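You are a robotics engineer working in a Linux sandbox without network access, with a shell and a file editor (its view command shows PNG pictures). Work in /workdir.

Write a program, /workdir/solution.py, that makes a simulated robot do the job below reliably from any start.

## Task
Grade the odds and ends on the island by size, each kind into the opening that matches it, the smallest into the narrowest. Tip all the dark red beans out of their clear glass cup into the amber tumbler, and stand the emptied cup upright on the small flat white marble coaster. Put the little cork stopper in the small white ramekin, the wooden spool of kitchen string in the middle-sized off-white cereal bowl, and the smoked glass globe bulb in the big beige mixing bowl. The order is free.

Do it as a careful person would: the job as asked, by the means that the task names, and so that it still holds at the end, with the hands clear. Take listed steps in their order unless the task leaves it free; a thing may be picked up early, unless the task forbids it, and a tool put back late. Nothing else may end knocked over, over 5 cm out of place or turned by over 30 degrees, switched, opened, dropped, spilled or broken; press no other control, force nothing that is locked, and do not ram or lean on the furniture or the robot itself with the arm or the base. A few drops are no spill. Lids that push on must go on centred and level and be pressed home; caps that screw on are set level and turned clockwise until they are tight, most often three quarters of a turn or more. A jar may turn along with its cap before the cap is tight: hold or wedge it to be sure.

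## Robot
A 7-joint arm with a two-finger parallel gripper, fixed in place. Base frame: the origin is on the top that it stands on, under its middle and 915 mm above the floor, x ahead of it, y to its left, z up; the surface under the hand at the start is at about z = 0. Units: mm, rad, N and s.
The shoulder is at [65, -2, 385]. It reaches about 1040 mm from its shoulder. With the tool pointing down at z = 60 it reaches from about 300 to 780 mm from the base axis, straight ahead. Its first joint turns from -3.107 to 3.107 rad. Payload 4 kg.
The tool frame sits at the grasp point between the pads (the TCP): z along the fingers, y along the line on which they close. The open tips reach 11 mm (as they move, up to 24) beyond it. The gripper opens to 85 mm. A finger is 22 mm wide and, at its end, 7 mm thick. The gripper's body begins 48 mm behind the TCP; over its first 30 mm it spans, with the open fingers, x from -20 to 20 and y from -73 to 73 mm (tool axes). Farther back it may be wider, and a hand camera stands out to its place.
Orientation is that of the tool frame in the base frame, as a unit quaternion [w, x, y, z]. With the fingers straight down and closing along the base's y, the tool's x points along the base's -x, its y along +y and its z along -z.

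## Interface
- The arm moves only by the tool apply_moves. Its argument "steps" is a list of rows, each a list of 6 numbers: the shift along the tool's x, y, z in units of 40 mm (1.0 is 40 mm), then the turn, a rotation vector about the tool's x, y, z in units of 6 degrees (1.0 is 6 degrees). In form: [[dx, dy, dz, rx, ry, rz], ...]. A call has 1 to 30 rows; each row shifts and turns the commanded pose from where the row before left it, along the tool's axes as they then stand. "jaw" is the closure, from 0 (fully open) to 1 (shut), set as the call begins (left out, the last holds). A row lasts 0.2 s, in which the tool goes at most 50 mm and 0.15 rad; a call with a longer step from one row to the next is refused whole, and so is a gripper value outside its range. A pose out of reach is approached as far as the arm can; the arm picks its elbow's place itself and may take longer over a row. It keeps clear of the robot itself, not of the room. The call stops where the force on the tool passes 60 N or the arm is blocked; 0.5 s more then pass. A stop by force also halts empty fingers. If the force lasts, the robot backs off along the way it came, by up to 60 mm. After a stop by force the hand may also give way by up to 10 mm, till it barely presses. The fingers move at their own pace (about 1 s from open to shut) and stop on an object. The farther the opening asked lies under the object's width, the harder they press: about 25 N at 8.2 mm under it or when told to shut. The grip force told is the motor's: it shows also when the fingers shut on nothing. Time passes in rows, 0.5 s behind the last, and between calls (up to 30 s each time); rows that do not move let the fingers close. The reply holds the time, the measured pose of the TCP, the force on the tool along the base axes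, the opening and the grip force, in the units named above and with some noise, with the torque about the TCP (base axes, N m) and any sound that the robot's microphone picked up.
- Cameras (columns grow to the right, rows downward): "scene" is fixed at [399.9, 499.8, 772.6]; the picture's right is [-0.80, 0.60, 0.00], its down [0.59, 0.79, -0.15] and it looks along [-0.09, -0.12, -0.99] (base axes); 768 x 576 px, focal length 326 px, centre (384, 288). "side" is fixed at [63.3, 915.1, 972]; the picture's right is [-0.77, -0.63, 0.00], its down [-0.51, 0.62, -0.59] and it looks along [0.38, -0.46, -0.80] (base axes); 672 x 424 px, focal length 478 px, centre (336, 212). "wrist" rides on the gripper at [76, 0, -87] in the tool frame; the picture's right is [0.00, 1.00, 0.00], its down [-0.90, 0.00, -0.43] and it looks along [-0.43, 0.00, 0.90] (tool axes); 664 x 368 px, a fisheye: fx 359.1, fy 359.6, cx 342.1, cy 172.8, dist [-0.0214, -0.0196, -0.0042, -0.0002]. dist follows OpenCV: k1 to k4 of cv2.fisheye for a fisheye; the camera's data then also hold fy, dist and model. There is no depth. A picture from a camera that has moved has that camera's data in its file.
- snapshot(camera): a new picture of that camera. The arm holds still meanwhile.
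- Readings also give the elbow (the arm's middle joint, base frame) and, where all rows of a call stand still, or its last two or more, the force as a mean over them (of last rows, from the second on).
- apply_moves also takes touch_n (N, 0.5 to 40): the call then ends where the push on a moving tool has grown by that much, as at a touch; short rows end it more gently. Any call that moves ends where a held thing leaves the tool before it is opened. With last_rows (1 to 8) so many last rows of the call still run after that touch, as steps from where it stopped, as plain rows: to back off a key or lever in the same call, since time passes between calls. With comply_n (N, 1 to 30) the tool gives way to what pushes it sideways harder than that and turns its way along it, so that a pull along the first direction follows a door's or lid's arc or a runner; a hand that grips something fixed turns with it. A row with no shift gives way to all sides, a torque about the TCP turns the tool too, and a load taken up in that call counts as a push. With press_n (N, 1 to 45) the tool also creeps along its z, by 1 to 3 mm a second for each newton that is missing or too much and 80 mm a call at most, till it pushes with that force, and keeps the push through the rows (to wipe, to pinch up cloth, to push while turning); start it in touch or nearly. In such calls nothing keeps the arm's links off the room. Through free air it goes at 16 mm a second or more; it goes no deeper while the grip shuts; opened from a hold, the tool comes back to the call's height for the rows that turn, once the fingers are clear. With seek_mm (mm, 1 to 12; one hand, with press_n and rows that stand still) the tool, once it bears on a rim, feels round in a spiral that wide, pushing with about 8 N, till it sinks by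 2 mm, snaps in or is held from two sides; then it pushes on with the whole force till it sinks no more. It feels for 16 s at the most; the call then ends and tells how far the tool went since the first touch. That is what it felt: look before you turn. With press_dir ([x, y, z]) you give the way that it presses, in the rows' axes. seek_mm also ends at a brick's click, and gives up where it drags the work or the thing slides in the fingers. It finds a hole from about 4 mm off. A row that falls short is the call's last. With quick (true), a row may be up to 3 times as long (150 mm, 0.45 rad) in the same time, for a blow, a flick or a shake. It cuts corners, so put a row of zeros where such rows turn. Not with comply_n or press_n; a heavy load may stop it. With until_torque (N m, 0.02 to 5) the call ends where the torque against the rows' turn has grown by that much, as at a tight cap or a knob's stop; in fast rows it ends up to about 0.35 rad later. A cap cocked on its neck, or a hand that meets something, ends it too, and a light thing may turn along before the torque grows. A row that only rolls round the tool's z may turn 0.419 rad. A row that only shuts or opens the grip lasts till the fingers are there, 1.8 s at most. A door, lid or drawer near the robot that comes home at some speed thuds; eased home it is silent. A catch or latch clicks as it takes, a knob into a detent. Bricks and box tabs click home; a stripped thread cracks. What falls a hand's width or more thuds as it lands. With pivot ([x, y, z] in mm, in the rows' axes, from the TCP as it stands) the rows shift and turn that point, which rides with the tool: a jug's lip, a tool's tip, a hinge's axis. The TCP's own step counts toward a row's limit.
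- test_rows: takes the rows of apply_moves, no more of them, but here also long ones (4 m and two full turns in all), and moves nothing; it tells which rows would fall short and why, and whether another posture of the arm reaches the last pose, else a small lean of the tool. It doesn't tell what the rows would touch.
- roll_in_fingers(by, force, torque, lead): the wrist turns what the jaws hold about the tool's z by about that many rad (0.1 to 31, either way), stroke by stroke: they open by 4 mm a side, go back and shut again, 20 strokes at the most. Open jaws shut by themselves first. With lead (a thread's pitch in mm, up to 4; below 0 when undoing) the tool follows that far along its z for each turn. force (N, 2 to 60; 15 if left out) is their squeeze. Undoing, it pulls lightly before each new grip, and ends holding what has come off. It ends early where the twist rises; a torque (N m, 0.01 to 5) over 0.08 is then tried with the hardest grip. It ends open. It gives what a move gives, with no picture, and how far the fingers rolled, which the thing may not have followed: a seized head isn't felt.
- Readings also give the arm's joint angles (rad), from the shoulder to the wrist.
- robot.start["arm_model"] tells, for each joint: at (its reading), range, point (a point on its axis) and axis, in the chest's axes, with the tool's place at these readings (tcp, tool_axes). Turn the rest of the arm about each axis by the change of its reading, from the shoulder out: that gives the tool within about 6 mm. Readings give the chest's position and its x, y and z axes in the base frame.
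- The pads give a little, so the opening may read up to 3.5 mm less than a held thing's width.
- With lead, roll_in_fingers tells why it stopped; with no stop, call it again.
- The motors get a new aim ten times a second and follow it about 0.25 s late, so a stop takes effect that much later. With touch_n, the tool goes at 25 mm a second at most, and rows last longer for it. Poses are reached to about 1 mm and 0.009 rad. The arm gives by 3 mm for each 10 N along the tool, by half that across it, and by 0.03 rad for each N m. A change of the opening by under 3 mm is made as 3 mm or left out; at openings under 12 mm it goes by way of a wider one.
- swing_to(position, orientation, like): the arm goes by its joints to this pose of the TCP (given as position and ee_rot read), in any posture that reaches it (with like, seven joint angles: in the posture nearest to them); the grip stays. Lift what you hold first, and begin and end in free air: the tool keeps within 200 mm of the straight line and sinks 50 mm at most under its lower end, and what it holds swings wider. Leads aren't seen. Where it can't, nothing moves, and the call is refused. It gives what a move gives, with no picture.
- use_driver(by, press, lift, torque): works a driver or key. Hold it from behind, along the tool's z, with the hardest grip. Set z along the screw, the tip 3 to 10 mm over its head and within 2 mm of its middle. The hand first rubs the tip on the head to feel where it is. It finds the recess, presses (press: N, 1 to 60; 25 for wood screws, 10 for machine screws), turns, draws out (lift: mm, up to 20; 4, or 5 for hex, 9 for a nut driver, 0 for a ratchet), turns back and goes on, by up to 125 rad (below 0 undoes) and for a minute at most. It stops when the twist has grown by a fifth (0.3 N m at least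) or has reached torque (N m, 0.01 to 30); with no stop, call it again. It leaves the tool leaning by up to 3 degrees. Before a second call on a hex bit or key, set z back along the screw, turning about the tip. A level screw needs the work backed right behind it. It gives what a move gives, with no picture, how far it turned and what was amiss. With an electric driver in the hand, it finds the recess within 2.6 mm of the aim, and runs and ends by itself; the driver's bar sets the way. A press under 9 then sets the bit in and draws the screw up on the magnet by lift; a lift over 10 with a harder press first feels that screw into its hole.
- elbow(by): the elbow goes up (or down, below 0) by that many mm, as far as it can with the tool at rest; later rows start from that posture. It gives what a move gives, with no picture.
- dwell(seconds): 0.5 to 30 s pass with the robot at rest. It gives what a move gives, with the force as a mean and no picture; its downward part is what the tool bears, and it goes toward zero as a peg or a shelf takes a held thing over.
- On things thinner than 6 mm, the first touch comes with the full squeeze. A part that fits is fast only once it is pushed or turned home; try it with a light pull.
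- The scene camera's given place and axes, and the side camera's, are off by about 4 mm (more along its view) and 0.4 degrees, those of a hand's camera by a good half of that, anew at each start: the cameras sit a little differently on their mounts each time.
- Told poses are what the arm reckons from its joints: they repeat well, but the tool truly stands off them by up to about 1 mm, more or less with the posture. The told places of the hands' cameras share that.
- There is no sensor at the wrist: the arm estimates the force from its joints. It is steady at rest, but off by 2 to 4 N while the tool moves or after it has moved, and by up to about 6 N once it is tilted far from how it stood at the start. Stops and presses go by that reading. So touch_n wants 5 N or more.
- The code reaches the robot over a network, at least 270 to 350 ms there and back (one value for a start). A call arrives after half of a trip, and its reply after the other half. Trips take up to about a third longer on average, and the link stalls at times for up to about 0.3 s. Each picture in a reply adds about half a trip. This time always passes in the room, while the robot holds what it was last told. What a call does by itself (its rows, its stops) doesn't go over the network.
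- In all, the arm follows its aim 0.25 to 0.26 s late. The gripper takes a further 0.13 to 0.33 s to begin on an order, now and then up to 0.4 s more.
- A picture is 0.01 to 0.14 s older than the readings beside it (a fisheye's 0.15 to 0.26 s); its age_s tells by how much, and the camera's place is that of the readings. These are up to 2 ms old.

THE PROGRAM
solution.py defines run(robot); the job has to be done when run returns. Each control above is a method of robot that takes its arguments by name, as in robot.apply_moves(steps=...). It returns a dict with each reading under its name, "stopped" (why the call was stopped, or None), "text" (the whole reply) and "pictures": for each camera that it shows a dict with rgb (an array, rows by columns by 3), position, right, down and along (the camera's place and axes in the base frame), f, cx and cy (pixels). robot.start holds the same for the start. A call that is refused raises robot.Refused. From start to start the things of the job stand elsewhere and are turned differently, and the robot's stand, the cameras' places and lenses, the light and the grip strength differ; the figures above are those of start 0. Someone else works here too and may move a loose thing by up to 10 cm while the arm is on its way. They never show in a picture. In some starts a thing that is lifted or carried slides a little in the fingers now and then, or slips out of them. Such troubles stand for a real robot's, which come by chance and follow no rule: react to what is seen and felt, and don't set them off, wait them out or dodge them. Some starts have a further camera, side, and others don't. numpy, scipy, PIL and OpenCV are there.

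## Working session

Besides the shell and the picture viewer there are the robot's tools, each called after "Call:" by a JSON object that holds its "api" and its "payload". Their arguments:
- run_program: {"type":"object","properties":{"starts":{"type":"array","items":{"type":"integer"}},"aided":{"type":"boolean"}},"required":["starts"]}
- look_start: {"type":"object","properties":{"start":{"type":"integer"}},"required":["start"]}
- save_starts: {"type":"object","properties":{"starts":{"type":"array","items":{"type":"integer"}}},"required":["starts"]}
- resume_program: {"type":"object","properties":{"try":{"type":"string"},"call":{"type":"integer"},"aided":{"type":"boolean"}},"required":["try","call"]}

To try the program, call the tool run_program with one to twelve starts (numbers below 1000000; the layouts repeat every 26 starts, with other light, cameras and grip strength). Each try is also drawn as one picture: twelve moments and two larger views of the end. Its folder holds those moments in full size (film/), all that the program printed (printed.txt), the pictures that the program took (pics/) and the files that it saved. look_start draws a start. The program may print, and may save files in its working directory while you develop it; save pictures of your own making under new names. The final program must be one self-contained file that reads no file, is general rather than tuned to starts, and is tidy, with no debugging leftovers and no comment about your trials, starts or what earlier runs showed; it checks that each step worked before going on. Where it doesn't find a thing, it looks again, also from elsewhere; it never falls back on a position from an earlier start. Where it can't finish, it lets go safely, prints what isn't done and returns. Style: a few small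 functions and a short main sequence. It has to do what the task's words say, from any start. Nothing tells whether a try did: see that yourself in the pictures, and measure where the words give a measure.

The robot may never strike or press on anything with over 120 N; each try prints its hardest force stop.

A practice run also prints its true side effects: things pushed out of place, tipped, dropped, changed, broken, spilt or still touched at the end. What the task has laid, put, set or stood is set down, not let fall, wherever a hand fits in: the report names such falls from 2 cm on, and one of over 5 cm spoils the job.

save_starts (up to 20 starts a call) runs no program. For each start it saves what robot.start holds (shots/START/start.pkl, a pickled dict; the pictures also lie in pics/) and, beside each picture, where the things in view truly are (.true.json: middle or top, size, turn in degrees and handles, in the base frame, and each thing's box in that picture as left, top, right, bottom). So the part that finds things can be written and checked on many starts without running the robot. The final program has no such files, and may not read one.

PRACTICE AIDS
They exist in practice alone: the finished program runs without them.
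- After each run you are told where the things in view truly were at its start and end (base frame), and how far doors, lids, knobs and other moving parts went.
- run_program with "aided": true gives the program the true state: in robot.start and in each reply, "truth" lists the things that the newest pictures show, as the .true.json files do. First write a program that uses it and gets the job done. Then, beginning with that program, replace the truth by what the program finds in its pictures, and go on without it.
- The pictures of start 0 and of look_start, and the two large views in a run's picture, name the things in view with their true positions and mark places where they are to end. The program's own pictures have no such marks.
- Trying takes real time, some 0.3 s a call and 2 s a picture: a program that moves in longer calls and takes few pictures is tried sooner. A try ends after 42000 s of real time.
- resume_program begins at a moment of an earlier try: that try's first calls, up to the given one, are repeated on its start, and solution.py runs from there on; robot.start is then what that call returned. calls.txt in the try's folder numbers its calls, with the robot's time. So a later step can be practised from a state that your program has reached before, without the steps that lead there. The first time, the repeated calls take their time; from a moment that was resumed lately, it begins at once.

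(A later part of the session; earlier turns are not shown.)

View /workdir/v/a.png

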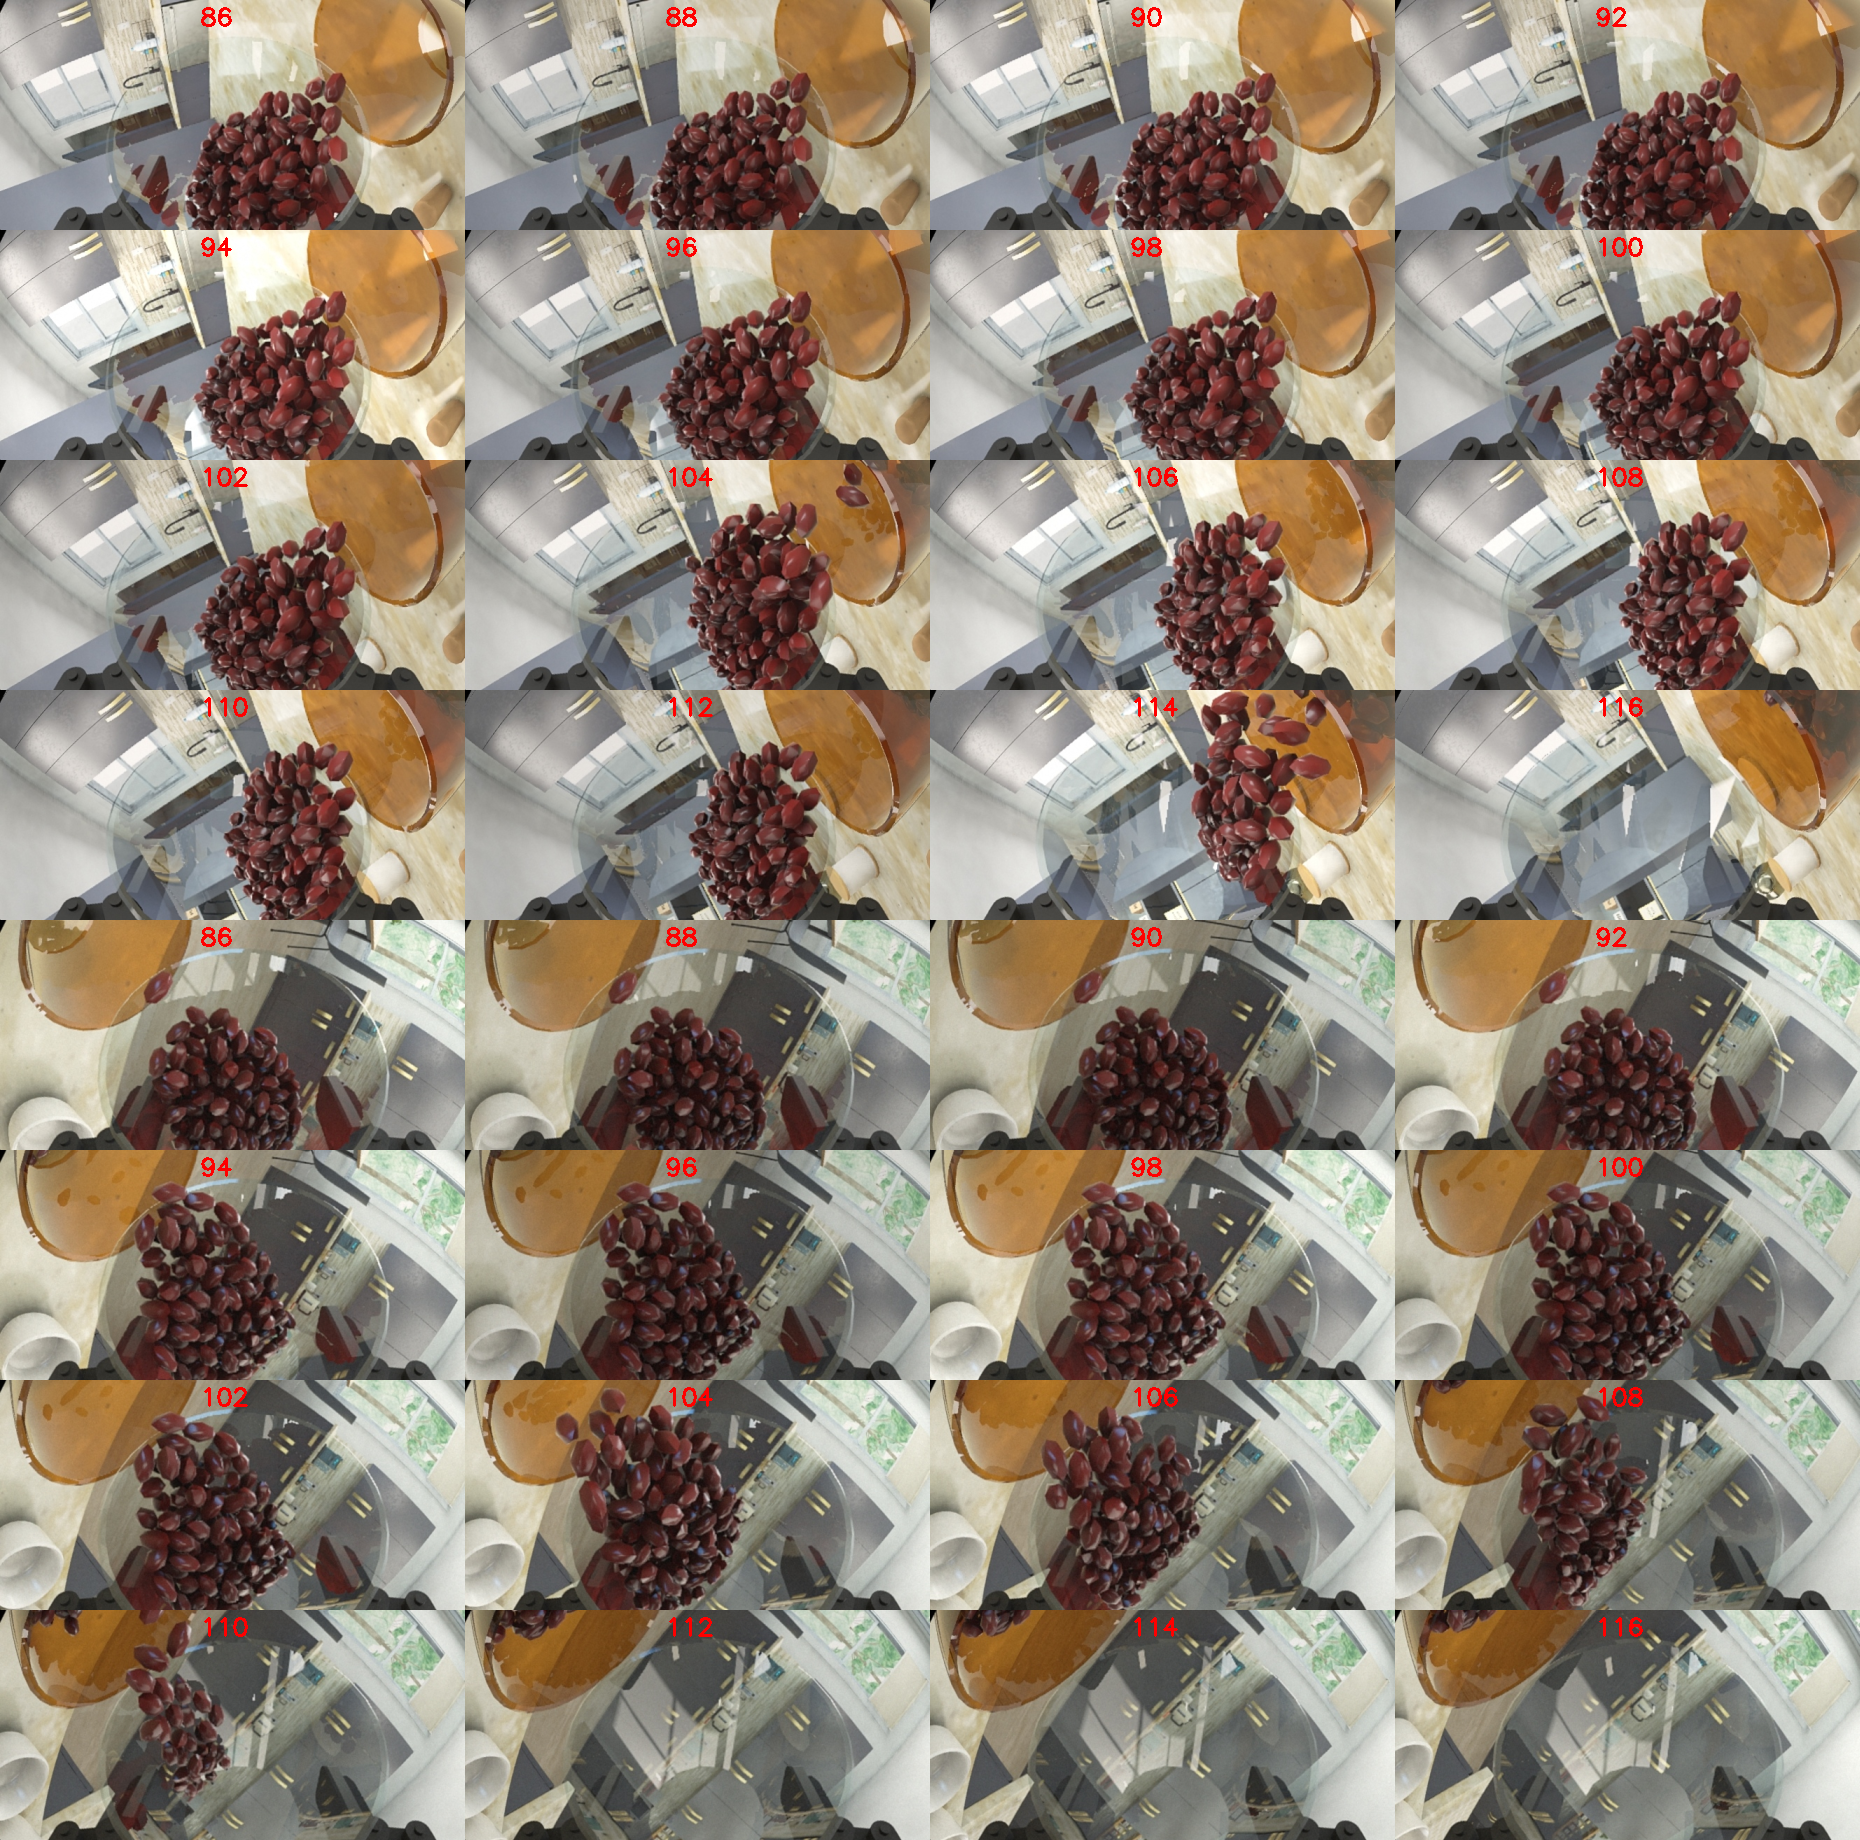

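```bash
cd /workdir && ls && wc -l src/*.py && cat src/a_head.py src/b_geom.py src/c_arm.py
```

```text
__pycache__
aided_full.py
build.py
core.py
data.py
dev.py
devsol.py
dv.py
e1.py
e10.py
e11.py
e12.py
e13.py
e14.py
e15.py
e16.py
e17.py
e18.py
e19.py
e2.py
e20.py
e21.py
e3.py
e4.py
e5.py
e6.py
e7.py
e8.py
e9.py
ed.py
ev1.py
kin.py
last.py
lg.py
m1.txt
m17.py
m2.txt
mock.py
mont.py
motion.py
mount.pkl
mv.py
ov.py
pics
plans.py
pourplan.py
px.py
runs
sh.py
shots
sight.py
solution.py
src
src_v1
start0
summ.py
sv.py
t1.py
t2.py
t3.py
t4.py
t5.py
tr.py
v
   72 src/a_head.py
   80 src/b_geom.py
  225 src/c_arm.py
  258 src/d_sight.py
  154 src/e_scene.py
  108 src/f_plans.py
  220 src/g_job.py
 1117 total
"""Grade the bulb, the spool and the cork into their bowls, and tip the beans into the tumbler.

Things are found by their rims and colours in pictures from several sides, and found once more from
close by before the hand gets to them. Each move is first tried on a model of the arm. A step that
does not work out raises Setback; the hand then draws clear, looks anew and tries again.
"""

import contextlib
import copy
import itertools
from collections import namedtuple

import cv2
import numpy as np
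from scipy.optimize import least_squares
from scipy.spatial.transform import Rotation

deg = np.radians
UP = np.array([0.0, 0.0, 1.0])

CUP, TUMBLER, COASTER = "bean cup", "amber tumbler", "coaster"
CORK, SPOOL, BULB = "cork", "spool", "bulb"
RAMEKIN, CEREAL, MIXING = "ramekin", "cereal bowl", "mixing bowl"
PLACE_FOR = {BULB: MIXING, SPOOL: CEREAL, CORK: RAMEKIN, CUP: COASTER}

# The radius and height (mm) of each thing's top edge, the height at which its colour shows best,
# its lightness, yellowness and redness against the marble, and the least score that counts as seen.
Kind = namedtuple("Kind", "radius height level colour least")
BEANS = ((-9, -0.4), (-0.3, 0.2), (0.06, 9))
KINDS = {
    CUP: Kind(38.5, 100, 40, BEANS, 0.15),
    TUMBLER: Kind(31, 100, 100, ((-0.9, -0.1), (0.14, 0.9), (0.04, 0.5)), 0.26),
    SPOOL: Kind(29.5, 60, 60, ((-0.35, 0.15), (0.14, 0.4), (0.025, 0.11)), 0.38),
    MIXING: Kind(108.5, 90, 60, ((-0.3, 0.25), (-0.03, 0.1), (-0.02, 0.035)), 0.28),
    CEREAL: Kind(71.5, 60, 60, ((-0.2, 0.4), (-0.2, -0.02), (-0.03, 0.03)), 0.35),
    RAMEKIN: Kind(44.5, 40, 40, ((-0.25, 0.4), (-0.2, -0.025), (-0.03, 0.03)), 0.38),
    COASTER: Kind(48, 8, 8, ((0.02, 0.6), (-0.25, -0.04), (-0.06, 0.04)), 0.38),
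    BULB: Kind(44, 42, 42, ((-9, -0.2), (-0.05, 0.3), (-0.15, -0.015)), 0.14),
    CORK: Kind(11.5, 34, 34, ((-0.5, 0.1), (0.08, 0.32), (0.055, 0.18)), 0.3),
}
WOOD = ((-0.5, 0.2), (0.07, 0.4), (0.0, 0.12))
DARK = ((-9, -0.3), (-9, 0.0), (-9, 9))
STRING = ((0.0, 0.7), (-0.25, -0.015), (-0.04, 0.035))
FLANGE = ((-0.6, 0.3), (0.07, 0.45), (0.015, 0.15))

# A thing on its side: the height at which it is judged, the least score that counts as seen, and patches
# that have a colour or lack it, each with its middle and its half size along and across the thing's axis.
Lying = namedtuple("Lying", "level least patches")
LYING = {
    SPOOL: Lying(51, 0.11, [((0, 0), (22, 21), STRING, True),
                            *(((along, 0), (2.5, 20), FLANGE, True) for along in (-30, 30)),
                            *(((along, 0), (2.5, 20), STRING, False) for along in (-30, 30))]),
    CORK: Lying(14, 0.37, [((0, 0), (17, 11), KINDS[CORK].colour, True),
                           *(((0, across), (15, 4), KINDS[CORK].colour, False) for across in (-20, 20)),
                           *(((along, 0), (4, 9), KINDS[CORK].colour, False) for along in (-30, 30))]),
}
HOLLOW = {RAMEKIN: 36, CEREAL: 58, MIXING: 92}
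FLOOR = {RAMEKIN: 6, CEREAL: 7, MIXING: 8, COASTER: 8}
BULB_TILT = deg(19)
BULB_NECK = ((-96, 12), (-75, 12), (-68, 12.5), (-60, 15), (-52, 20))

# Openings (mm): to come at a thing, the least and the most that mean it is held, and to let go of it.
Jaws = namedtuple("Jaws", "wide least most release")
JAWS = {BULB: Jaws(85, 18, 82, 85), SPOOL: Jaws(85, 48, 66, 74), CORK: Jaws(52, 12, 40, 36), CUP: Jaws(85, 64, 81, 85)}

FOREARM = (50, 52, 55, 65, 80, 100)  # radii of the balls kept clear from the wrist to the elbow
SHOULDER_LIMIT = 30.0  # N m of the arm's own weight up to which it still lifts the full cup
TRIES = 5


class Setback(Exception):
    """A step did not work out; the text says why."""
# ---------------------------------------------------------------- geometry

def turn(axis, angle):
    """Rotation matrices about one axis, for one angle or an array of them."""
    angle = np.asarray(angle, float)
    vectors = angle.reshape(-1, 1) * np.asarray(axis, float)
    return Rotation.from_rotvec(vectors).as_matrix().reshape(angle.shape + (3, 3))


def yaw(angle):
    return turn((0, 0, 1), angle)


def nod(angle):
    return turn((0, 1, 0), angle)


def roll(angle):
    return turn((1, 0, 0), angle)


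def spin(axes):
    """Rotation vectors of rotation matrices."""
    return Rotation.from_matrix(axes.reshape(-1, 3, 3)).as_rotvec().reshape(axes.shape[:-1])


def heading(angle):
    return np.stack([np.cos(angle), np.sin(angle), 0 * angle], -1)


def azimuth(vector):
    return np.arctan2(vector[1], vector[0])


def aim(bearing, pitch):
    """Tool axes with the fingers along a bearing, dipped by pitch, and the camera on top."""
    return yaw(bearing) @ nod(np.pi / 2 + np.asarray(pitch)) @ yaw(np.pi)


def frame(place=(0, 0, 0), axes=np.eye(3)):
    pose = np.zeros(np.broadcast_shapes(np.shape(place)[:-1], axes.shape[:-2]) + (4, 4))
    pose[..., :3, :3], pose[..., :3, 3], pose[..., 3, 3] = axes, place, 1
    return pose


def raised(pose, by):
    return frame(pose[..., :3, 3] + by * UP, pose[..., :3, :3])


def backed(pose, by):
    return pose @ frame((0, 0, -by))


def carried(pose, points):
    return points @ np.swapaxes(pose[..., :3, :3], -1, -2) + pose[..., None, :3, 3]


def subdivided(poses, step, twist):
    """Poses along straight lines through the given ones, at most a step and a twist apart."""
    stations = [poses[0]]
    for here, goal in zip(poses, poses[1:]):
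        shift, rotation = (goal - here)[:3, 3], spin(here[:3, :3].T @ goal[:3, :3])
        count = int(np.ceil(max(np.linalg.norm(shift) / step, np.linalg.norm(rotation) / twist, 1e-6)))
        shares = np.arange(1, count + 1) / count
        stations.extend(frame(here[:3, 3] + np.outer(shares, shift), here[:3, :3] @ turn(rotation, shares)))
    return np.array(stations)


def grid(centre, half, step):
    line = step * np.arange(-np.ceil(half / step), np.ceil(half / step) + 1)
    return np.stack([*np.meshgrid(centre[0] + line, centre[1] + line), np.zeros((len(line),) * 2)], -1)


def apart(a, b):
    """Level distance between places."""
    return np.linalg.norm(a[..., :2] - b[..., :2], axis=-1)


def unit(vectors):
    return vectors / np.linalg.norm(vectors, axis=-1, keepdims=True)
# ---------------------------------------------------------------- the arm

def tip_reach(opening):
    return 24 - 13 * (opening / 85) ** 3


def hand_balls(opening):
    """Balls (x, y, z, radius in the tool frame) that cover the hand and the wrist."""
    half, tip = opening / 2, tip_reach(opening)
    side = [(x, half + 3, z, 5) for x in (-7, 7) for z in (tip - 4, tip - 16, tip - 28)]
    side += [(0, half + 10, tip - 45, 14), (0, 0.45 * half + 42, -55, 14), (0, 55, -80, 16),
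             (0, 0.4 * half + 14, -60, 19), (55, 28, -160, 22), (-43, 9, -93, 12), (-43, 9, -114, 12)]
    middle = [(0, 0, -105, 38), (80, 0, -94, 23), (55, 0, -160, 22), (0, 0, -285, 48), (0, 0, -315, 52)]
    middle += [(0, 0, z, 41) for z in range(-135, -260, -30)]
    return np.array(side + [(x, -y, z, r) for x, y, z, r in side] + middle, float)


def gaps(points, radii, tubes):
    """The least distance from balls to upright tubes (x, y, inner radius, outer radius, top)."""
    least = np.full(points.shape[:-2], 1000.0)
    low, high = points.reshape(-1, 3).min(0) - 150, points.reshape(-1, 3).max(0) + 150
    for x, y, inner, outer, top in tubes:
        if low[0] < x < high[0] and low[1] < y < high[1]:
            out = np.hypot(points[..., 0] - x, points[..., 1] - y)
            across, above = np.maximum(out - outer, inner - out if inner else -outer), points[..., 2] - top
            away = np.hypot(np.maximum(across, 0), np.maximum(above, 0)) + np.minimum(np.maximum(across, above), 0)
            least = np.minimum(least, (away - radii).min(-1))
    return least


class Arm:
    """The robot's moves, with a model of its joints to try a move out before making it."""

    def __init__(self, robot):
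        self.robot, self.state = robot, robot.start
        model = robot.start["arm_model"]
        points = np.array(model["point"])
        self.shoulder = np.array([*points[0][:2], points[1][2]]) + robot.start["chest position"]
        self.foot = self.shoulder * (1, 1, 0)
        self.upper = np.linalg.norm(points[3] - points[1])
        self.fore = np.linalg.norm(points[5] - points[3])
        self.hand = np.linalg.norm(model["tcp"] - points[5])
        self.limits = np.array(model["range"])

    @property
    def pose(self):
        w, x, y, z = self.state["ee_rot"]
        return frame(self.state["position"], Rotation.from_quat([x, y, z, w]).as_matrix())

    @property
    def angles(self):
        return np.array(self.state["joint angles"])

    @property
    def opening(self):
        return self.state["opening"]

    def bearing(self, place):
        return azimuth(place - self.foot)

    def posture(self, pose):
        """Elbow-up joint angles for tool poses."""
        x, y, z = np.moveaxis(pose[..., :3, 3] - self.hand * pose[..., :3, 2] - self.shoulder, -1, 0)
        cosine = (x * x + y * y + z * z - self.upper ** 2 - self.fore ** 2) / (2 * self.upper * self.fore)
        base, bend = np.arctan2(y, x), np.arccos(np.clip(cosine, -1, 0.999))
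        lean = np.arctan2(np.hypot(x, y), z) - np.arctan2(np.sin(bend), self.upper / self.fore + np.cos(bend))
        wrist = np.swapaxes(yaw(base) @ nod(lean + bend), -1, -2) @ pose[..., :3, :3] @ yaw(np.pi)
        sign = np.where(wrist[..., 2, 0] > 0, -1, 1)
        twist = -np.arctan2(sign * wrist[..., 1, 2], sign * wrist[..., 0, 2])
        flex = sign * np.arccos(np.clip(wrist[..., 2, 2], -1, 1))
        last = -np.arctan2(sign * wrist[..., 2, 1], -sign * wrist[..., 2, 0])
        return np.stack([base, lean, 0 * lean, bend, twist, flex, last], -1)

    def chain(self, angles):
        """The tool's pose, and each joint's place and axis."""
        lengths = (0, 0, self.upper, 0, self.fore, 0, self.hand)
        directions = np.array([UP, (0, 1, 0), -UP, (0, 1, 0), -UP, (0, 1, 0), -UP])
        place, axes, places, lines = np.zeros(angles.shape[:-1] + (3,)) + self.shoulder, np.eye(3), [], []
        for k, (length, direction) in enumerate(zip(lengths, directions)):
            axes = axes @ turn(direction, angles[..., k])
            places.append(place)
            lines.append(axes @ direction)
            place = place + length * axes[..., 2]
        return frame(place, axes @ yaw(np.pi)), np.stack(places, -2), np.stack(lines, -2)

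    def strain(self, angles):
        """By how many N m the arm's weight passes the shoulder's limit."""
        pose, places, lines = self.chain(angles)
        ends = np.stack([places[..., 3, :], places[..., 5, :], pose[..., :3, 3]], -1) - self.shoulder[:, None]
        moment = np.cross(ends @ (1.98, 1.98, 1.11), -9.81e-3 * UP)
        return np.maximum((moment * lines[..., 1, :]).sum(-1) - SHOULDER_LIMIT, 0)

    def follow(self, angles, paths):
        """The joint angles along paths (paths x steps x 4 x 4) when the joints move as little as they can."""
        trail, misses = [], []
        for goal in np.swapaxes(paths, 0, 1):
            for _ in range(4):
                pose, places, lines = self.chain(angles)
                miss = np.c_[(goal - pose)[:, :3, 3] / 300, spin(goal[:, :3, :3] @ np.swapaxes(pose[:, :3, :3], 1, 2))]
                rates = np.concatenate([np.cross(lines, pose[:, None, :3, 3] - places) / 300, lines], -1)
                step = rates @ np.linalg.solve(np.swapaxes(rates, 1, 2) @ rates + 1e-3 * np.eye(6), miss[..., None])
                angles = angles + np.clip(step[..., 0], -0.4, 0.4)
            trail.append(angles)
            misses.append(300 * np.linalg.norm(miss, axis=1))
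        return np.stack(trail, 1), np.max(misses, 0)

    def approaches(self, goals):
        """The joint angles on the way from where the arm is to each goal."""
        arcs = np.array([self.arc(goal, 0) for goal in goals])
        return self.follow(np.tile(self.angles, (len(goals), 1)), arcs)[0]

    def awkwardness(self, trail):
        """What it costs that joints near their limits, the wrist nears the column or the elbow swings low."""
        places = self.chain(trail)[1]
        slack = np.minimum(trail - self.limits[:, 0], self.limits[:, 1] - trail).min(-1)
        slack = np.minimum(slack, trail[..., 3] - 0.15)
        costs = [np.maximum(20 - 150 * slack, 6 - 15 * slack), 150 - apart(places[..., 5, :], self.foot),
                 10 * (np.abs(trail[..., 2]) - 0.8), (380 - places[..., 3, 2]) / 25]
        return np.maximum(costs, 0).max(-1).sum(0)

    def merit(self, paths, balls, obstacles, from_here=False, heavy=False):
        """A score for each path: roughly the room left round the arm in mm, less what is hard on the joints."""
        lead = self.approaches(paths[:, 0]) if from_here else self.posture(paths[:, :1])
        trail, miss = self.follow(lead[:, -1], paths)
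        places = self.chain(trail)[1]
        forearm = np.linspace(places[..., 5, :], places[..., 3, :], len(FOREARM), axis=-2)
        points, radii = np.concatenate([carried(paths, balls[:, :3]), forearm], -2), np.r_[balls[:, 3], FOREARM]
        above_top = (points[..., 2] - radii)[..., radii > 10].min(-1)
        room = np.minimum(gaps(points, radii, obstacles), above_top).min(-1)
        cost = self.awkwardness(trail) + 0.5 * from_here * self.awkwardness(lead) + 10 * np.maximum(miss - 2, 0)
        return np.interp(room, (-100, 4, 13, 48), (-200, 4, 13, 22)) - cost - 3 * heavy * self.strain(trail).max(-1)

    def drawn_in(self, poses):
        """Poses moved level toward the base, as far as it takes to reach them."""
        wrist = poses[..., :3, 3] - self.hand * poses[..., :3, 2] - self.shoulder
        farthest = np.sqrt(np.maximum((0.99 * (self.upper + self.fore)) ** 2 - wrist[..., 2] ** 2, 0))
        return frame(np.minimum(farthest / apart(wrist, 0 * UP) - 1, 0)[..., None] * wrist * (1, 1, 0)) @ poses

    def arc(self, goal, height, count=24):
        """A way to the goal: up to a height, round the base, and down."""
        bearings = [self.bearing(pose[:3, 3]) for pose in (self.pose, goal)]
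        first, last = np.linalg.inv(frame(self.foot, yaw(bearings))) @ [self.pose, goal]
        share = np.linspace(0, 1, count)
        axes = first[:3, :3] @ turn(spin(first[:3, :3].T @ last[:3, :3]), share)
        way = frame(self.foot, yaw(np.linspace(*bearings, count))) @ frame(np.linspace(first, last, count)[:, :3, 3], axes)
        way[:, 2, 3] = np.maximum(way[:, 2, 3], height)
        way = self.drawn_in(way)
        return np.concatenate([[(way[0] + self.pose) / 2], way, [(way[-1] + goal) / 2, goal]])

    def send(self, poses, step, twist=0.12, **options):
        """Take the tool through poses, lifting the elbow whenever it swings low; what stopped it, if anything did."""
        ahead = np.reshape(poses, (-1, 4, 4))
        while len(ahead):
            stations = subdivided([self.pose, *ahead], step, twist)
            trail = self.follow(self.angles[None], stations[None, 1:31])[0][0]
            low = (np.abs(trail[:, 2]) > 0.9) & (self.chain(trail)[1][:, 3, 2] < 400)
            count = min(max(low.argmax() + 1, 4) if low.any() else 30, len(trail))
            moves = np.linalg.inv(stations[:count]) @ stations[1:count + 1]
            rows = np.c_[moves[:, :3, 3] / 40, np.degrees(spin(moves[:, :3, :3])) / 6]
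            self.state = self.robot.apply_moves(steps=rows.tolist(), **options)
            if self.state["stopped"]:
                return self.state["stopped"]
            ahead = stations[count + 1:]
            if np.linalg.norm((self.pose - stations[count])[:3, 3]) > 15:
                return "the arm fell short"
            if low.any():
                self.lift_elbow()
        return None

    def glide(self, poses, step, twist=0.12, **options):
        """Take the tool through poses, and make sure that it arrives."""
        stopped = self.send(poses, step, twist, **options)
        if stopped:
            raise Setback(f"a move was cut short ({stopped})")

    def travel(self, goal, balls, obstacles, step=45, heavy=False):
        """Go to the goal on the lowest arc that keeps clear."""
        heights = np.arange(100, 460, 40)
        ways = np.array([self.arc(goal, height) for height in heights])
        scores = self.merit(ways, balls, obstacles, True, heavy)
        if scores.max() + 1.5 * self.awkwardness(self.angles[None]) < -25:
            raise Setback("there is no clear way")
        way = ways[np.argmax(scores - 0.02 * heights)]
        kept = [self.pose, way[1]] if way[1, 2, 3] > self.pose[2, 3] + 5 else [self.pose]
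        for pose in way[2:-3]:
            if apart(pose[:3, 3], kept[-1][:3, 3]) > 60 or np.linalg.norm(spin(kept[-1][:3, :3].T @ pose[:3, :3])) > 0.2:
                kept.append(pose)
        self.glide(kept[1:] + ([way[-3], goal] if way[-3, 2, 3] > goal[2, 3] + 5 else [goal]), step)

    def lift_elbow(self):
        if abs(self.angles[2]) > 0.45:
            self.state = self.robot.elbow(by=300)

    def reach(self, goal, obstacles):
        """Take the empty hand to the goal, untwisting the wrist high up if it would arrive wound up."""
        self.lift_elbow()
        like, arrival = self.posture(goal), self.approaches([goal])[0, -1]
        if np.abs(arrival[4:]).max() > 2.2 and np.abs(arrival - like).max() > 1.5:
            high = self.drawn_in(raised(goal, max(300 - goal[2, 3], 0)))
            self.rise(300)
            self.swing(high, self.follow(like[None], np.linspace(goal, high, 6)[None])[0][0, -1])
        self.travel(goal, hand_balls(85), obstacles)
        self.lift_elbow()

    def swing(self, pose, like):
        x, y, z, w = Rotation.from_matrix(pose[:3, :3]).as_quat().tolist()
        try:
            self.state = self.robot.swing_to(position=pose[:3, 3].tolist(), orientation=[w, x, y, z], like=like.tolist())
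        except self.robot.Refused:
            self.state = self.robot.elbow(by=300)

    def rise(self, height, step=40, heavy=False):
        """Go straight up to a height; a heavy load at full stretch is drawn in until the shoulder bears it."""
        inward = 25 * heavy * self.strain(self.angles) * heading(self.bearing(self.pose[:3, 3]))
        if inward.any():
            self.glide([raised(self.pose, 10), frame(10 * UP - inward) @ self.pose], 3)
        if self.pose[2, 3] < height - 2:
            self.glide(self.drawn_in(raised(self.pose, height - self.pose[2, 3])), step)

    def jaws(self, opening):
        self.state = self.robot.apply_moves(steps=[[0.0] * 6], jaw=closure(opening))


def closure(opening):
    return float(np.clip(1 - opening / 85, 0, 1))
```

```bash
cd /workdir && cat src/d_sight.py src/e_scene.py
```

```text
# ---------------------------------------------------------------- pictures

class View:
    """A picture as lightness, yellowness and redness against the marble, less what some balls hide."""

    def __init__(self, picture, hiding=()):
        self.lens, self.on_hand = picture, "dist" in picture
        self.pose = frame(picture["position"], np.array([picture["right"], picture["down"], picture["along"]]).T)
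        rgb = cv2.GaussianBlur(picture["rgb"].astype(np.float32), (0, 0), 0.7)
        clear = (cv2.blur(rgb, (9, 9)).max(2) > 6).astype(np.uint8)
        for ball in hiding:
            ray = ball[:3] - self.pose[:3, 3]
            if unit(ray) @ self.pose[:3, 2] > 0.3:
                size = picture["f"] * np.arcsin(min(ball[3] / np.linalg.norm(ray), 1))
                cv2.circle(clear, self.pixels(ball[:3]).astype(int).tolist(), int(size), 0, -1)
        red, green, blue = np.moveaxis(np.log(rgb + 10), -1, 0)
        tones = np.dstack([(red + green + blue) / 3, green - blue, red - 1.3 * green + 0.3 * blue])
        tones -= np.median(tones[clear > 0], 0)
        self.layers = np.dstack([tones, cv2.erode(clear, np.ones((9, 9)))]).astype(np.float32)

    def moved(self, pose):
        view = copy.copy(self)
        view.pose = pose
        return view

    def within(self, pose):
        """The view with places given in the axes of a pose."""
        return self.moved(np.linalg.inv(pose) @ self.pose)

    def pixels(self, points):
        lens = self.lens
        x, y, z = np.moveaxis(((points - self.pose[:3, 3]) @ self.pose[:3, :3]).astype(np.float32), -1, 0)
        scale = 1 / np.maximum(z, 1)
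        if self.on_hand:
            out = np.hypot(x, y) + 1e-6
            angle = np.minimum(np.arctan2(out, z), 1.3)
            scale = angle * np.polyval(np.float32([*lens["dist"][::-1], 1]), angle * angle) / out
        return np.stack([lens["cx"] + lens["f"] * x * scale, lens["cy"] + lens.get("fy", lens["f"]) * y * scale], -1)

    def sample(self, points):
        """The tones at a sheet of points, and which of them are in sight."""
        layers = cv2.remap(self.layers, self.pixels(points).astype(np.float32), None, cv2.INTER_LINEAR)
        return layers[..., :3], layers[..., 3]


def likeness(tones, colour):
    """How well tones lie within a colour's ranges, from 0 to 1."""
    low, high = np.float32(colour).T
    return np.clip(0.5 + np.minimum(tones - low, high - tones) / np.float32([0.12, 0.04, 0.024]), 0, 1).prod(-1)


def spread(layer, kernel):
    return cv2.filter2D(layer, -1, kernel, borderType=cv2.BORDER_CONSTANT)


def ring_match(view, places, step, radius, height):
    """How much of a level circle round each place shows as an edge, and how much of it is in sight."""
    x, y, _ = np.moveaxis(grid((0, 0), radius + 2.5 * step, step), -1, 0)
    ring, doubled = np.exp(-((np.hypot(x, y) - radius) / step) ** 2), 2 * np.arctan2(y, x)
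    ring /= ring.sum()
    tones, seen = view.sample(places + height * UP)
    gx, gy = (cv2.Sobel(tones * np.float32([1, 1.5, 2]), -1, *order, scale=1 / 8) for order in ((1, 0), (0, 1)))
    seen = cv2.erode(seen, np.ones((3, 3)))
    scale = seen / ((gx * gx + gy * gy).sum(-1) + 0.012 ** 2)
    match = spread((gx * gx - gy * gy).sum(-1) * scale, ring * np.cos(doubled))
    match += spread((2 * gx * gy).sum(-1) * scale, ring * np.sin(doubled))
    if not view.on_hand:
        match = cv2.dilate(match, np.ones((5, 5)))
    return match, spread(seen, ring)


def colour_match(view, places, step, radius, height, colour):
    """How much of a level disc round each place has a colour, and how much of it is in sight."""
    disc = np.float32(apart(grid((0, 0), radius, step), 0 * UP) < radius)
    tones, seen = view.sample(places + height * UP)
    return [spread(layer, disc / disc.sum()) for layer in (likeness(tones, colour) * seen, seen)]


def evidence(views, kind, places, step):
    """For each place, the share of a thing's top edge and of its colour that the views show there."""
    edge, edge_seen, colour, colour_seen = sum(
        (1 if view.on_hand else 0.4) * np.array([
            *ring_match(view, places, step, kind.radius, kind.height),
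            *colour_match(view, places, step, 0.8 * kind.radius, kind.level, kind.colour)])
        for view in views)
    doubt = 0.15 * np.sqrt(len(views))
    return np.maximum(edge, 0) / (edge_seen + doubt), colour / (colour_seen + doubt)


def summit(score, places):
    """The highest score, and the middle of the peak that has it."""
    top = np.unravel_index(score.argmax(), score.shape)
    weight = np.maximum(score - 0.85 * score[top], 1e-9) * (apart(places, places[top]) < 5)
    return float(score[top]), np.tensordot(weight, places, 2) / weight.sum()


def colour_share(views, places, colour):
    """For each place, the share of the views in which it shows a colour."""
    samples = [view.sample(places) for view in views]
    return sum(likeness(tones, colour) * seen for tones, seen in samples) / sum((seen for _, seen in samples), 0.15 * np.sqrt(len(views)))


def free_for(name, places, taken):
    """At which places a thing can be, given the places of others: clear of them, or one in the other's hollow."""
    free = np.ones(places.shape[:-1], bool)
    for other, place in taken.items():
        small, large = sorted((name, other), key=lambda thing: thing in HOLLOW)
        inside = HOLLOW.get(large, 0) - KINDS[small].radius if small in (BULB, SPOOL, CORK) else 0
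        distance = apart(places, place)
        free &= (distance < inside) | (distance > KINDS[name].radius + KINDS[other].radius - 8)
    return free


def search(views, name, centre, reach, step, taken):
    """How well a thing shows within reach of a centre, and its likeliest place beside the places taken."""
    places = grid(centre, reach + KINDS[name].radius + 4 * step, step)
    edge, colour = evidence(views, KINDS[name], places, step)
    return summit(edge * (0.15 + colour) * (apart(places, centre) < reach) * free_for(name, places, taken), places)


def pinpoint(views, kind, near, reach=12):
    """How well a thing's top edge shows close to a place, and exactly where."""
    step = np.clip(min(np.linalg.norm(view.pose[:3, 3] - near - kind.height * UP) for view in views) / 330, 0.4, 1.3)
    places = grid(near, reach + kind.radius + 4 * step, step)
    edge, seen = sum(np.array(ring_match(view, places, step, kind.radius, kind.height)) for view in views)
    return summit(edge / (seen + 0.15) * (apart(places, near) < reach), places)


def lying_pose(views, name, near, reach, step, taken):
    """How well a thing shows on its side within reach of a pose, and its own pose, with x along its axis."""
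    (level, _, patches), places = LYING[name], grid(near[:3, 3], reach + 40, step)
    allowed = free_for(name, places, taken) & (apart(places, near[:3, 3]) < reach)
    shares = {colour: colour_share(views, places + level * UP, colour) for colour in {patch[2] for patch in patches}}
    fits = []
    for axes in near[:3, :3] @ yaw(deg(np.arange(-90, 90, 5 * step))):
        score, offsets = allowed, (grid((0, 0), 38, step) @ axes)[..., :2]
        for middle, half, colour, wanted in patches:
            box = np.clip((half - np.abs(offsets - middle)) / step + 0.5, 0, 1).prod(-1)
            share = spread(shares[colour], box / box.sum())
            score = score * (share if wanted else (1 - share) ** 2)
        fits.append((*summit(score, places), axes))
    score, place, axes = max(fits, key=lambda fit: fit[0])
    return score, frame(place, axes)


def camera_offset(views, places):
    """The error in the hand camera's mounting that makes its views agree on where the rims are."""
    sightings = []
    for view in views:
        for name in places.keys() - {BULB}:
            score, place = pinpoint([view], KINDS[name], places[name], 15)
            if score > 0.4:
                sightings.append((name, view.pose, place + KINDS[name].height * UP))
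    if len(sightings) < 10:
        return np.eye(4)
    names, poses, rims = map(np.array, zip(*sightings))
    rays = np.einsum("nij,ni->nj", poses[:, :3, :3], rims - poses[:, :3, 3])
    same = names[:, None] == names

    def offset(values):
        return frame(values[:3], turn(values[3:], 1 / 500))

    def misses(values):
        cameras = poses @ offset(values)
        lines = np.einsum("nij,nj->ni", cameras[:, :3, :3], rays)
        points = cameras[:, :3, 3] + lines * ((rims - cameras[:, :3, 3]) / lines)[:, 2:]
        return np.r_[(points - same @ points / same.sum(1, keepdims=True)).ravel(), values / 2.5]

    return offset(least_squares(misses, np.zeros(6), loss="soft_l1").x)


def find_things(views, names, centre, reach, taken):
    """The places of those of the named things that the views show, standing or on their sides."""
    found = {}
    for name in names:
        score, place = search(views, name, centre, reach, 3, taken | found)
        if score > KINDS[name].least:
            found[name] = place
        elif name in LYING:
            score, pose = lying_pose(views, name, frame(centre), reach, 3, taken | found)
            if score > LYING[name].least:
                found[name] = pose[:3, 3]
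    return found


def bulb_outline(view, poses):
    """For poses of the bulb (origin in the globe, cap along -x): the contrast round its globe and
    along its neck, each with the number of its points that are in sight."""
    centre, axis = poses[:, None, :3, 3], poses[:, None, :3, 0]
    ray = unit(centre - view.pose[:3, 3])
    across = unit(np.cross(axis, ray))
    angles, lengths = deg(np.linspace(-125, 125, 36))[:, None], np.tile(np.linspace(-92, -54, 11), 2)[:, None]
    outward = np.cos(angles) * np.cross(ray, across) + np.sin(angles) * across
    sides = np.repeat([1, -1], 11)[:, None] * across
    globe = centre + KINDS[BULB].radius * outward
    neck = centre + lengths * axis + np.interp(lengths, *zip(*BULB_NECK)) * sides
    sums = []
    for points, normals, tone in ((globe, 2 * outward, (-7, 7, 0)), (neck, 3 * sides, (-1, 10, 0))):
        (inside, seen), (outside, also_seen) = view.sample(points - normals), view.sample(points + normals)
        contrast = np.tanh((inside - outside) @ np.float32(tone))
        sums.append([(contrast * seen * also_seen).sum(1), (seen * also_seen).sum(1)])
    return np.array(sums)


def bulb_pose(views, near, reach=15):
    """How well the bulb's outline shows close to a place, and the pose that fits it."""
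    bearing = 0.0
    for half, step, swing, count in ((reach, 3, np.pi, 90), (4, 1, 0.15, 21)):
        places = grid(near, half, step).reshape(-1, 1, 3) + KINDS[BULB].height * UP
        poses = frame(places, yaw(bearing + np.linspace(-swing, swing, count)) @ nod(-BULB_TILT)).reshape(-1, 4, 4)
        sums = sum(bulb_outline(view, poses) for view in views)
        scores = sums[:, 0] / (sums[:, 1] + 4)
        best = scores.sum(0).argmax()
        near, bearing = poses[best, :3, 3], azimuth(poses[best, :3, 0])
    return scores[:, best].min(), poses[best]


def rim_shift(view, cup):
    """How far the rim of the held cup is from where its pose has it, in the cup's axes."""
    fits = []
    for slide in range(-24, 7, 2):
        score, place = pinpoint([view.within(cup @ frame(slide * UP))], KINDS[CUP], 0 * UP)
        fits.append((score - 0.002 * abs(slide), place + slide * UP))
    score, shift = max(fits, key=lambda fit: fit[0])
    return shift if score > 0.25 else 0 * UP


def coloured_area(view, pose, radius, colour):
    """The square millimetres of a disc round a pose that show a colour."""
    places = grid((0, 0), radius, 1)
    tones, seen = view.within(pose).sample(places)
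    return ((likeness(tones, colour) > 0.5) * seen * (apart(places, 0 * UP) < radius)).sum()


def bare_top(views, places):
    """Which places show the same veins in two views, so that nothing stands on them."""
    veins = []
    for view in views:
        tones, seen = view.sample(places)
        layer = tones[..., 1] - 0.5 * tones[..., 0]
        layer = cv2.GaussianBlur(layer, (0, 0), 1) - cv2.GaussianBlur(layer, (0, 0), 4)
        veins.append(cv2.erode(seen, np.ones((9, 9))) * layer / np.sqrt(cv2.blur(layer * layer, (9, 9)) + 0.004 ** 2))
    return np.any([cv2.blur(a * b, (15, 15)) > 0.55 for a, b in itertools.combinations(veins, 2)], 0)


def tall_clutter(views, centre, taken):
    """Tubes round what else stands on the top: wooden things are knife-block high, dark ones may be walls."""
    places = grid(centre, 680, 2.5)
    unknown = ~bare_top([view for view in views if view.on_hand], places) & (apart(places, 0 * UP) > 200)
    for name, place in taken.items():
        unknown &= apart(places, place) > KINDS[name].radius + 10
    tubes = []
    for colour, top, nearest in ((WOOD, 190, 0), (DARK, 450, 450)):
        share = colour_share(views, places + 110 * UP, colour)
        solid = np.uint8(unknown & (share > 0.55) & (apart(places, 0 * UP) > nearest))
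        solid = cv2.dilate(cv2.erode(solid, np.ones((15, 15))), np.ones((21, 21)))
        tubes += [(x, y, 0, 24, top) for x, y, _ in places[::12, ::12][solid[::12, ::12] > 0]]
    return tubes
# ---------------------------------------------------------------- the scene

# From where the island is looked over: bearing from the middle of the things, radius, height, pitch, twist.
OUTLOOKS = [(turn_by, 450, 370, deg(70), 0) for turn_by in (-0.6, -0.2, 0.2, 0.6)]
OUTLOOKS += [(0.4, 580, 340, deg(70), -1.4)]
OUTLOOKS += [(turn_by, 650, 330, deg(50), 0) for turn_by in (0.45, 0.15, -0.15, -0.45)]
OUTLOOKS += [(-0.4, 580, 340, deg(70), 1.4)]


class Scene:
    """Where the things stand, as they were last seen."""

    def __init__(self, arm):
        self.arm, self.mount = arm, np.eye(4)
        self.poses, self.clutter = {}, []
        self.filled, self.lying = set(), set()
        self.doubted = set()  # missed by a close look
        self.unmoved = set()  # missed by a close look, but then found in the same place from elsewhere

    def place(self, name):
        return self.poses[name][:3, 3] * (1, 1, 0)

    def places(self, *skip):
        return {name: self.place(name) for name in self.poses if name not in skip}

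    def support(self, place):
        """The bowl or the coaster under a place, if there is one."""
        under = [name for name in FLOOR.keys() & self.poses.keys() if apart(place, self.place(name)) < KINDS[name].radius]
        return under[0] if under else None

    def obstacles(self, *skip):
        tubes = list(self.clutter)
        for name in self.poses.keys() - set(skip):
            kind, (x, y, z) = KINDS[name], self.poses[name][:3, 3]
            if name == BULB:
                tubes += [(x, y, 0, 46, 90), (*carried(self.poses[name], np.array([(-72, 0, 0)]))[0, :2], 0, 26, 45)]
            elif name in self.filled:
                tubes.append((x, y, 0, kind.radius + 1, kind.height + 8))
            else:
                tubes.append((x, y, HOLLOW.get(name, 0), kind.radius + 1, z + kind.height + 1))
        return tubes

    def look(self, load=()):
        """A view from the hand, without the fingers and the balls of a load."""
        fingers = [(x, y, z, 1.35 * radius + 2) for x, y, z, radius in hand_balls(self.arm.opening) if z > -85]
        hiding = np.array([*fingers, *load])
        hiding[:, :3] = carried(self.arm.pose, hiding[:, :3])
        view = View(self.arm.robot.snapshot(camera="wrist")["pictures"]["wrist"], hiding)
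        return view.moved(view.pose @ self.mount)

    def fixed_views(self):
        robot = self.arm.robot
        cameras = [camera for camera in robot.start["pictures"] if camera != "wrist"]
        return [View(robot.snapshot(camera=camera)["pictures"][camera]) for camera in cameras]

    def middle_bearing(self, views):
        """The bearing of the middle of the things, from a rough search if they are not known yet."""
        places = self.places().values()
        if len(places) < 5:
            ahead = self.arm.foot + 600 * heading(self.arm.bearing(self.arm.pose[:3, 3]))
            places = [search(views, name, ahead, 750, 5, {})[1] for name in KINDS if name != CORK]
        return np.median([self.arm.bearing(place) for place in places])

    def tour(self, bearing, farther):
        """Views of the island from each outlook that the empty hand gets to."""
        views = []
        for turn_by, radius, height, pitch, twist in OUTLOOKS:
            place = self.arm.foot + (radius + farther) * heading(bearing + turn_by) + height * UP
            pose = frame(place, aim(bearing + turn_by, pitch) @ yaw(twist))
            if not views:
                self.arm.rise(300)
                self.arm.swing(pose, self.arm.posture(pose))
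            with contextlib.suppress(Setback):
                self.arm.travel(pose, hand_balls(85), self.obstacles())
                views.append(self.look())
        self.arm.lift_elbow()
        return views

    def survey(self, names, needed):
        """Look the island over for the named things, and again from elsewhere while a needed one is missing."""
        fixed, moving = self.fixed_views(), []
        bearing = self.middle_bearing(fixed + [self.look()])
        for shift, farther in ((0, 0), (0.35, 40), (-0.35, -60)):
            moving += self.tour(bearing + shift, farther)
            fixed += self.fixed_views()
            centre = self.arm.foot + 620 * heading(bearing + shift)
            found = find_things(moving + fixed, names, centre, 620 + 400 * abs(shift), {})
            if found.keys() >= set(needed):
                break
        offset = camera_offset(moving, found)
        self.mount, moving = self.mount @ offset, [view.moved(view.pose @ offset) for view in moving]
        for name, place in found.items():
            self.settle(name, moving, place)
        self.clutter = tall_clutter(moving + fixed, self.arm.foot + 560 * heading(bearing), self.places())
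        for name in set(needed) - found.keys():
            self.poses.pop(name, None)

    def fit(self, name, views, near):
        """How well a thing shows close to a pose, and its exact pose."""
        floor, place = frame(near[2, 3] * UP), near[:3, 3] * (1, 1, 0)
        if name == BULB:
            return bulb_pose(views, place)
        views = [view.within(floor) for view in views]
        if name in self.lying:
            score, pose = lying_pose(views, name, frame(place, near[:3, :3]), 16, 1, {})
            return score, floor @ pose
        score, place = pinpoint(views, KINDS[name], place, 14)
        return score, floor @ frame(place)

    def settle(self, name, views, near):
        """Note a thing's exact pose from views that show it near a place."""
        floor = frame(FLOOR.get(self.support(near), 0) * (name in PLACE_FOR) * UP)
        self.lying.discard(name)
        if name in LYING and search(views, name, near, 15, 3, {})[0] < 0.8 * KINDS[name].least:
            self.lying.add(name)
        pose = self.fit(name, views, floor @ frame(near))[1]
        self.unmoved.discard(name)
        if name in self.doubted and name in self.poses and np.abs(pose - self.poses[name]).max() < 6:
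            self.unmoved.add(name)
        self.doubted.discard(name)
        self.poses[name] = pose

    def look_round(self, name, balls, load=()):
        """Find one thing again from three sides above its last place, wider apart to see past a load."""
        near, views = self.place(name), []
        pitch = deg(np.interp(apart(near, self.arm.foot), (450, 950), (75, 40)))
        above = frame(near + 80 * UP, aim(self.arm.bearing(near), pitch))
        self.arm.lift_elbow()
        for aside in (-220, 0, 220) if len(load) else (-150, 0, 150):
            with contextlib.suppress(Setback):
                self.arm.travel(above @ frame((55, aside, -190)), balls, self.obstacles(), 35)
                views.append(self.look(load))
        found = find_things(views + self.fixed_views(), [name], near, 160, self.places(name))
        if not views or not found:
            raise Setback(f"the {name} is not to be seen")
        self.settle(name, views, found[name])

    def confirm(self, name, views, refine=True):
        """Make sure that a thing is still in its place, and note that place more exactly."""
        near = self.poses[name]
        score, pose = self.fit(name, views, near)
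        if name == BULB:
            there = score > 0.25 and near[:3, 0] @ pose[:3, 0] > 0.96
        elif name in self.lying:
            there = score > LYING[name].least
        else:
            views = [view.within(frame(near[2, 3] * UP)) for view in views]
            _, likeliest = search(views, name, pose[:3, 3], 115, 2, self.places(name, CUP, COASTER))
            there = score > (0.2 if apart(likeliest, pose[:3, 3]) < 12 else 0.55)
        if there and apart(pose[:3, 3], near[:3, 3]) < 13:
            self.poses[name] = pose if refine else near
        elif name not in self.unmoved:
            self.doubted.add(name)
            raise Setback(f"the {name} is not where it was")
```

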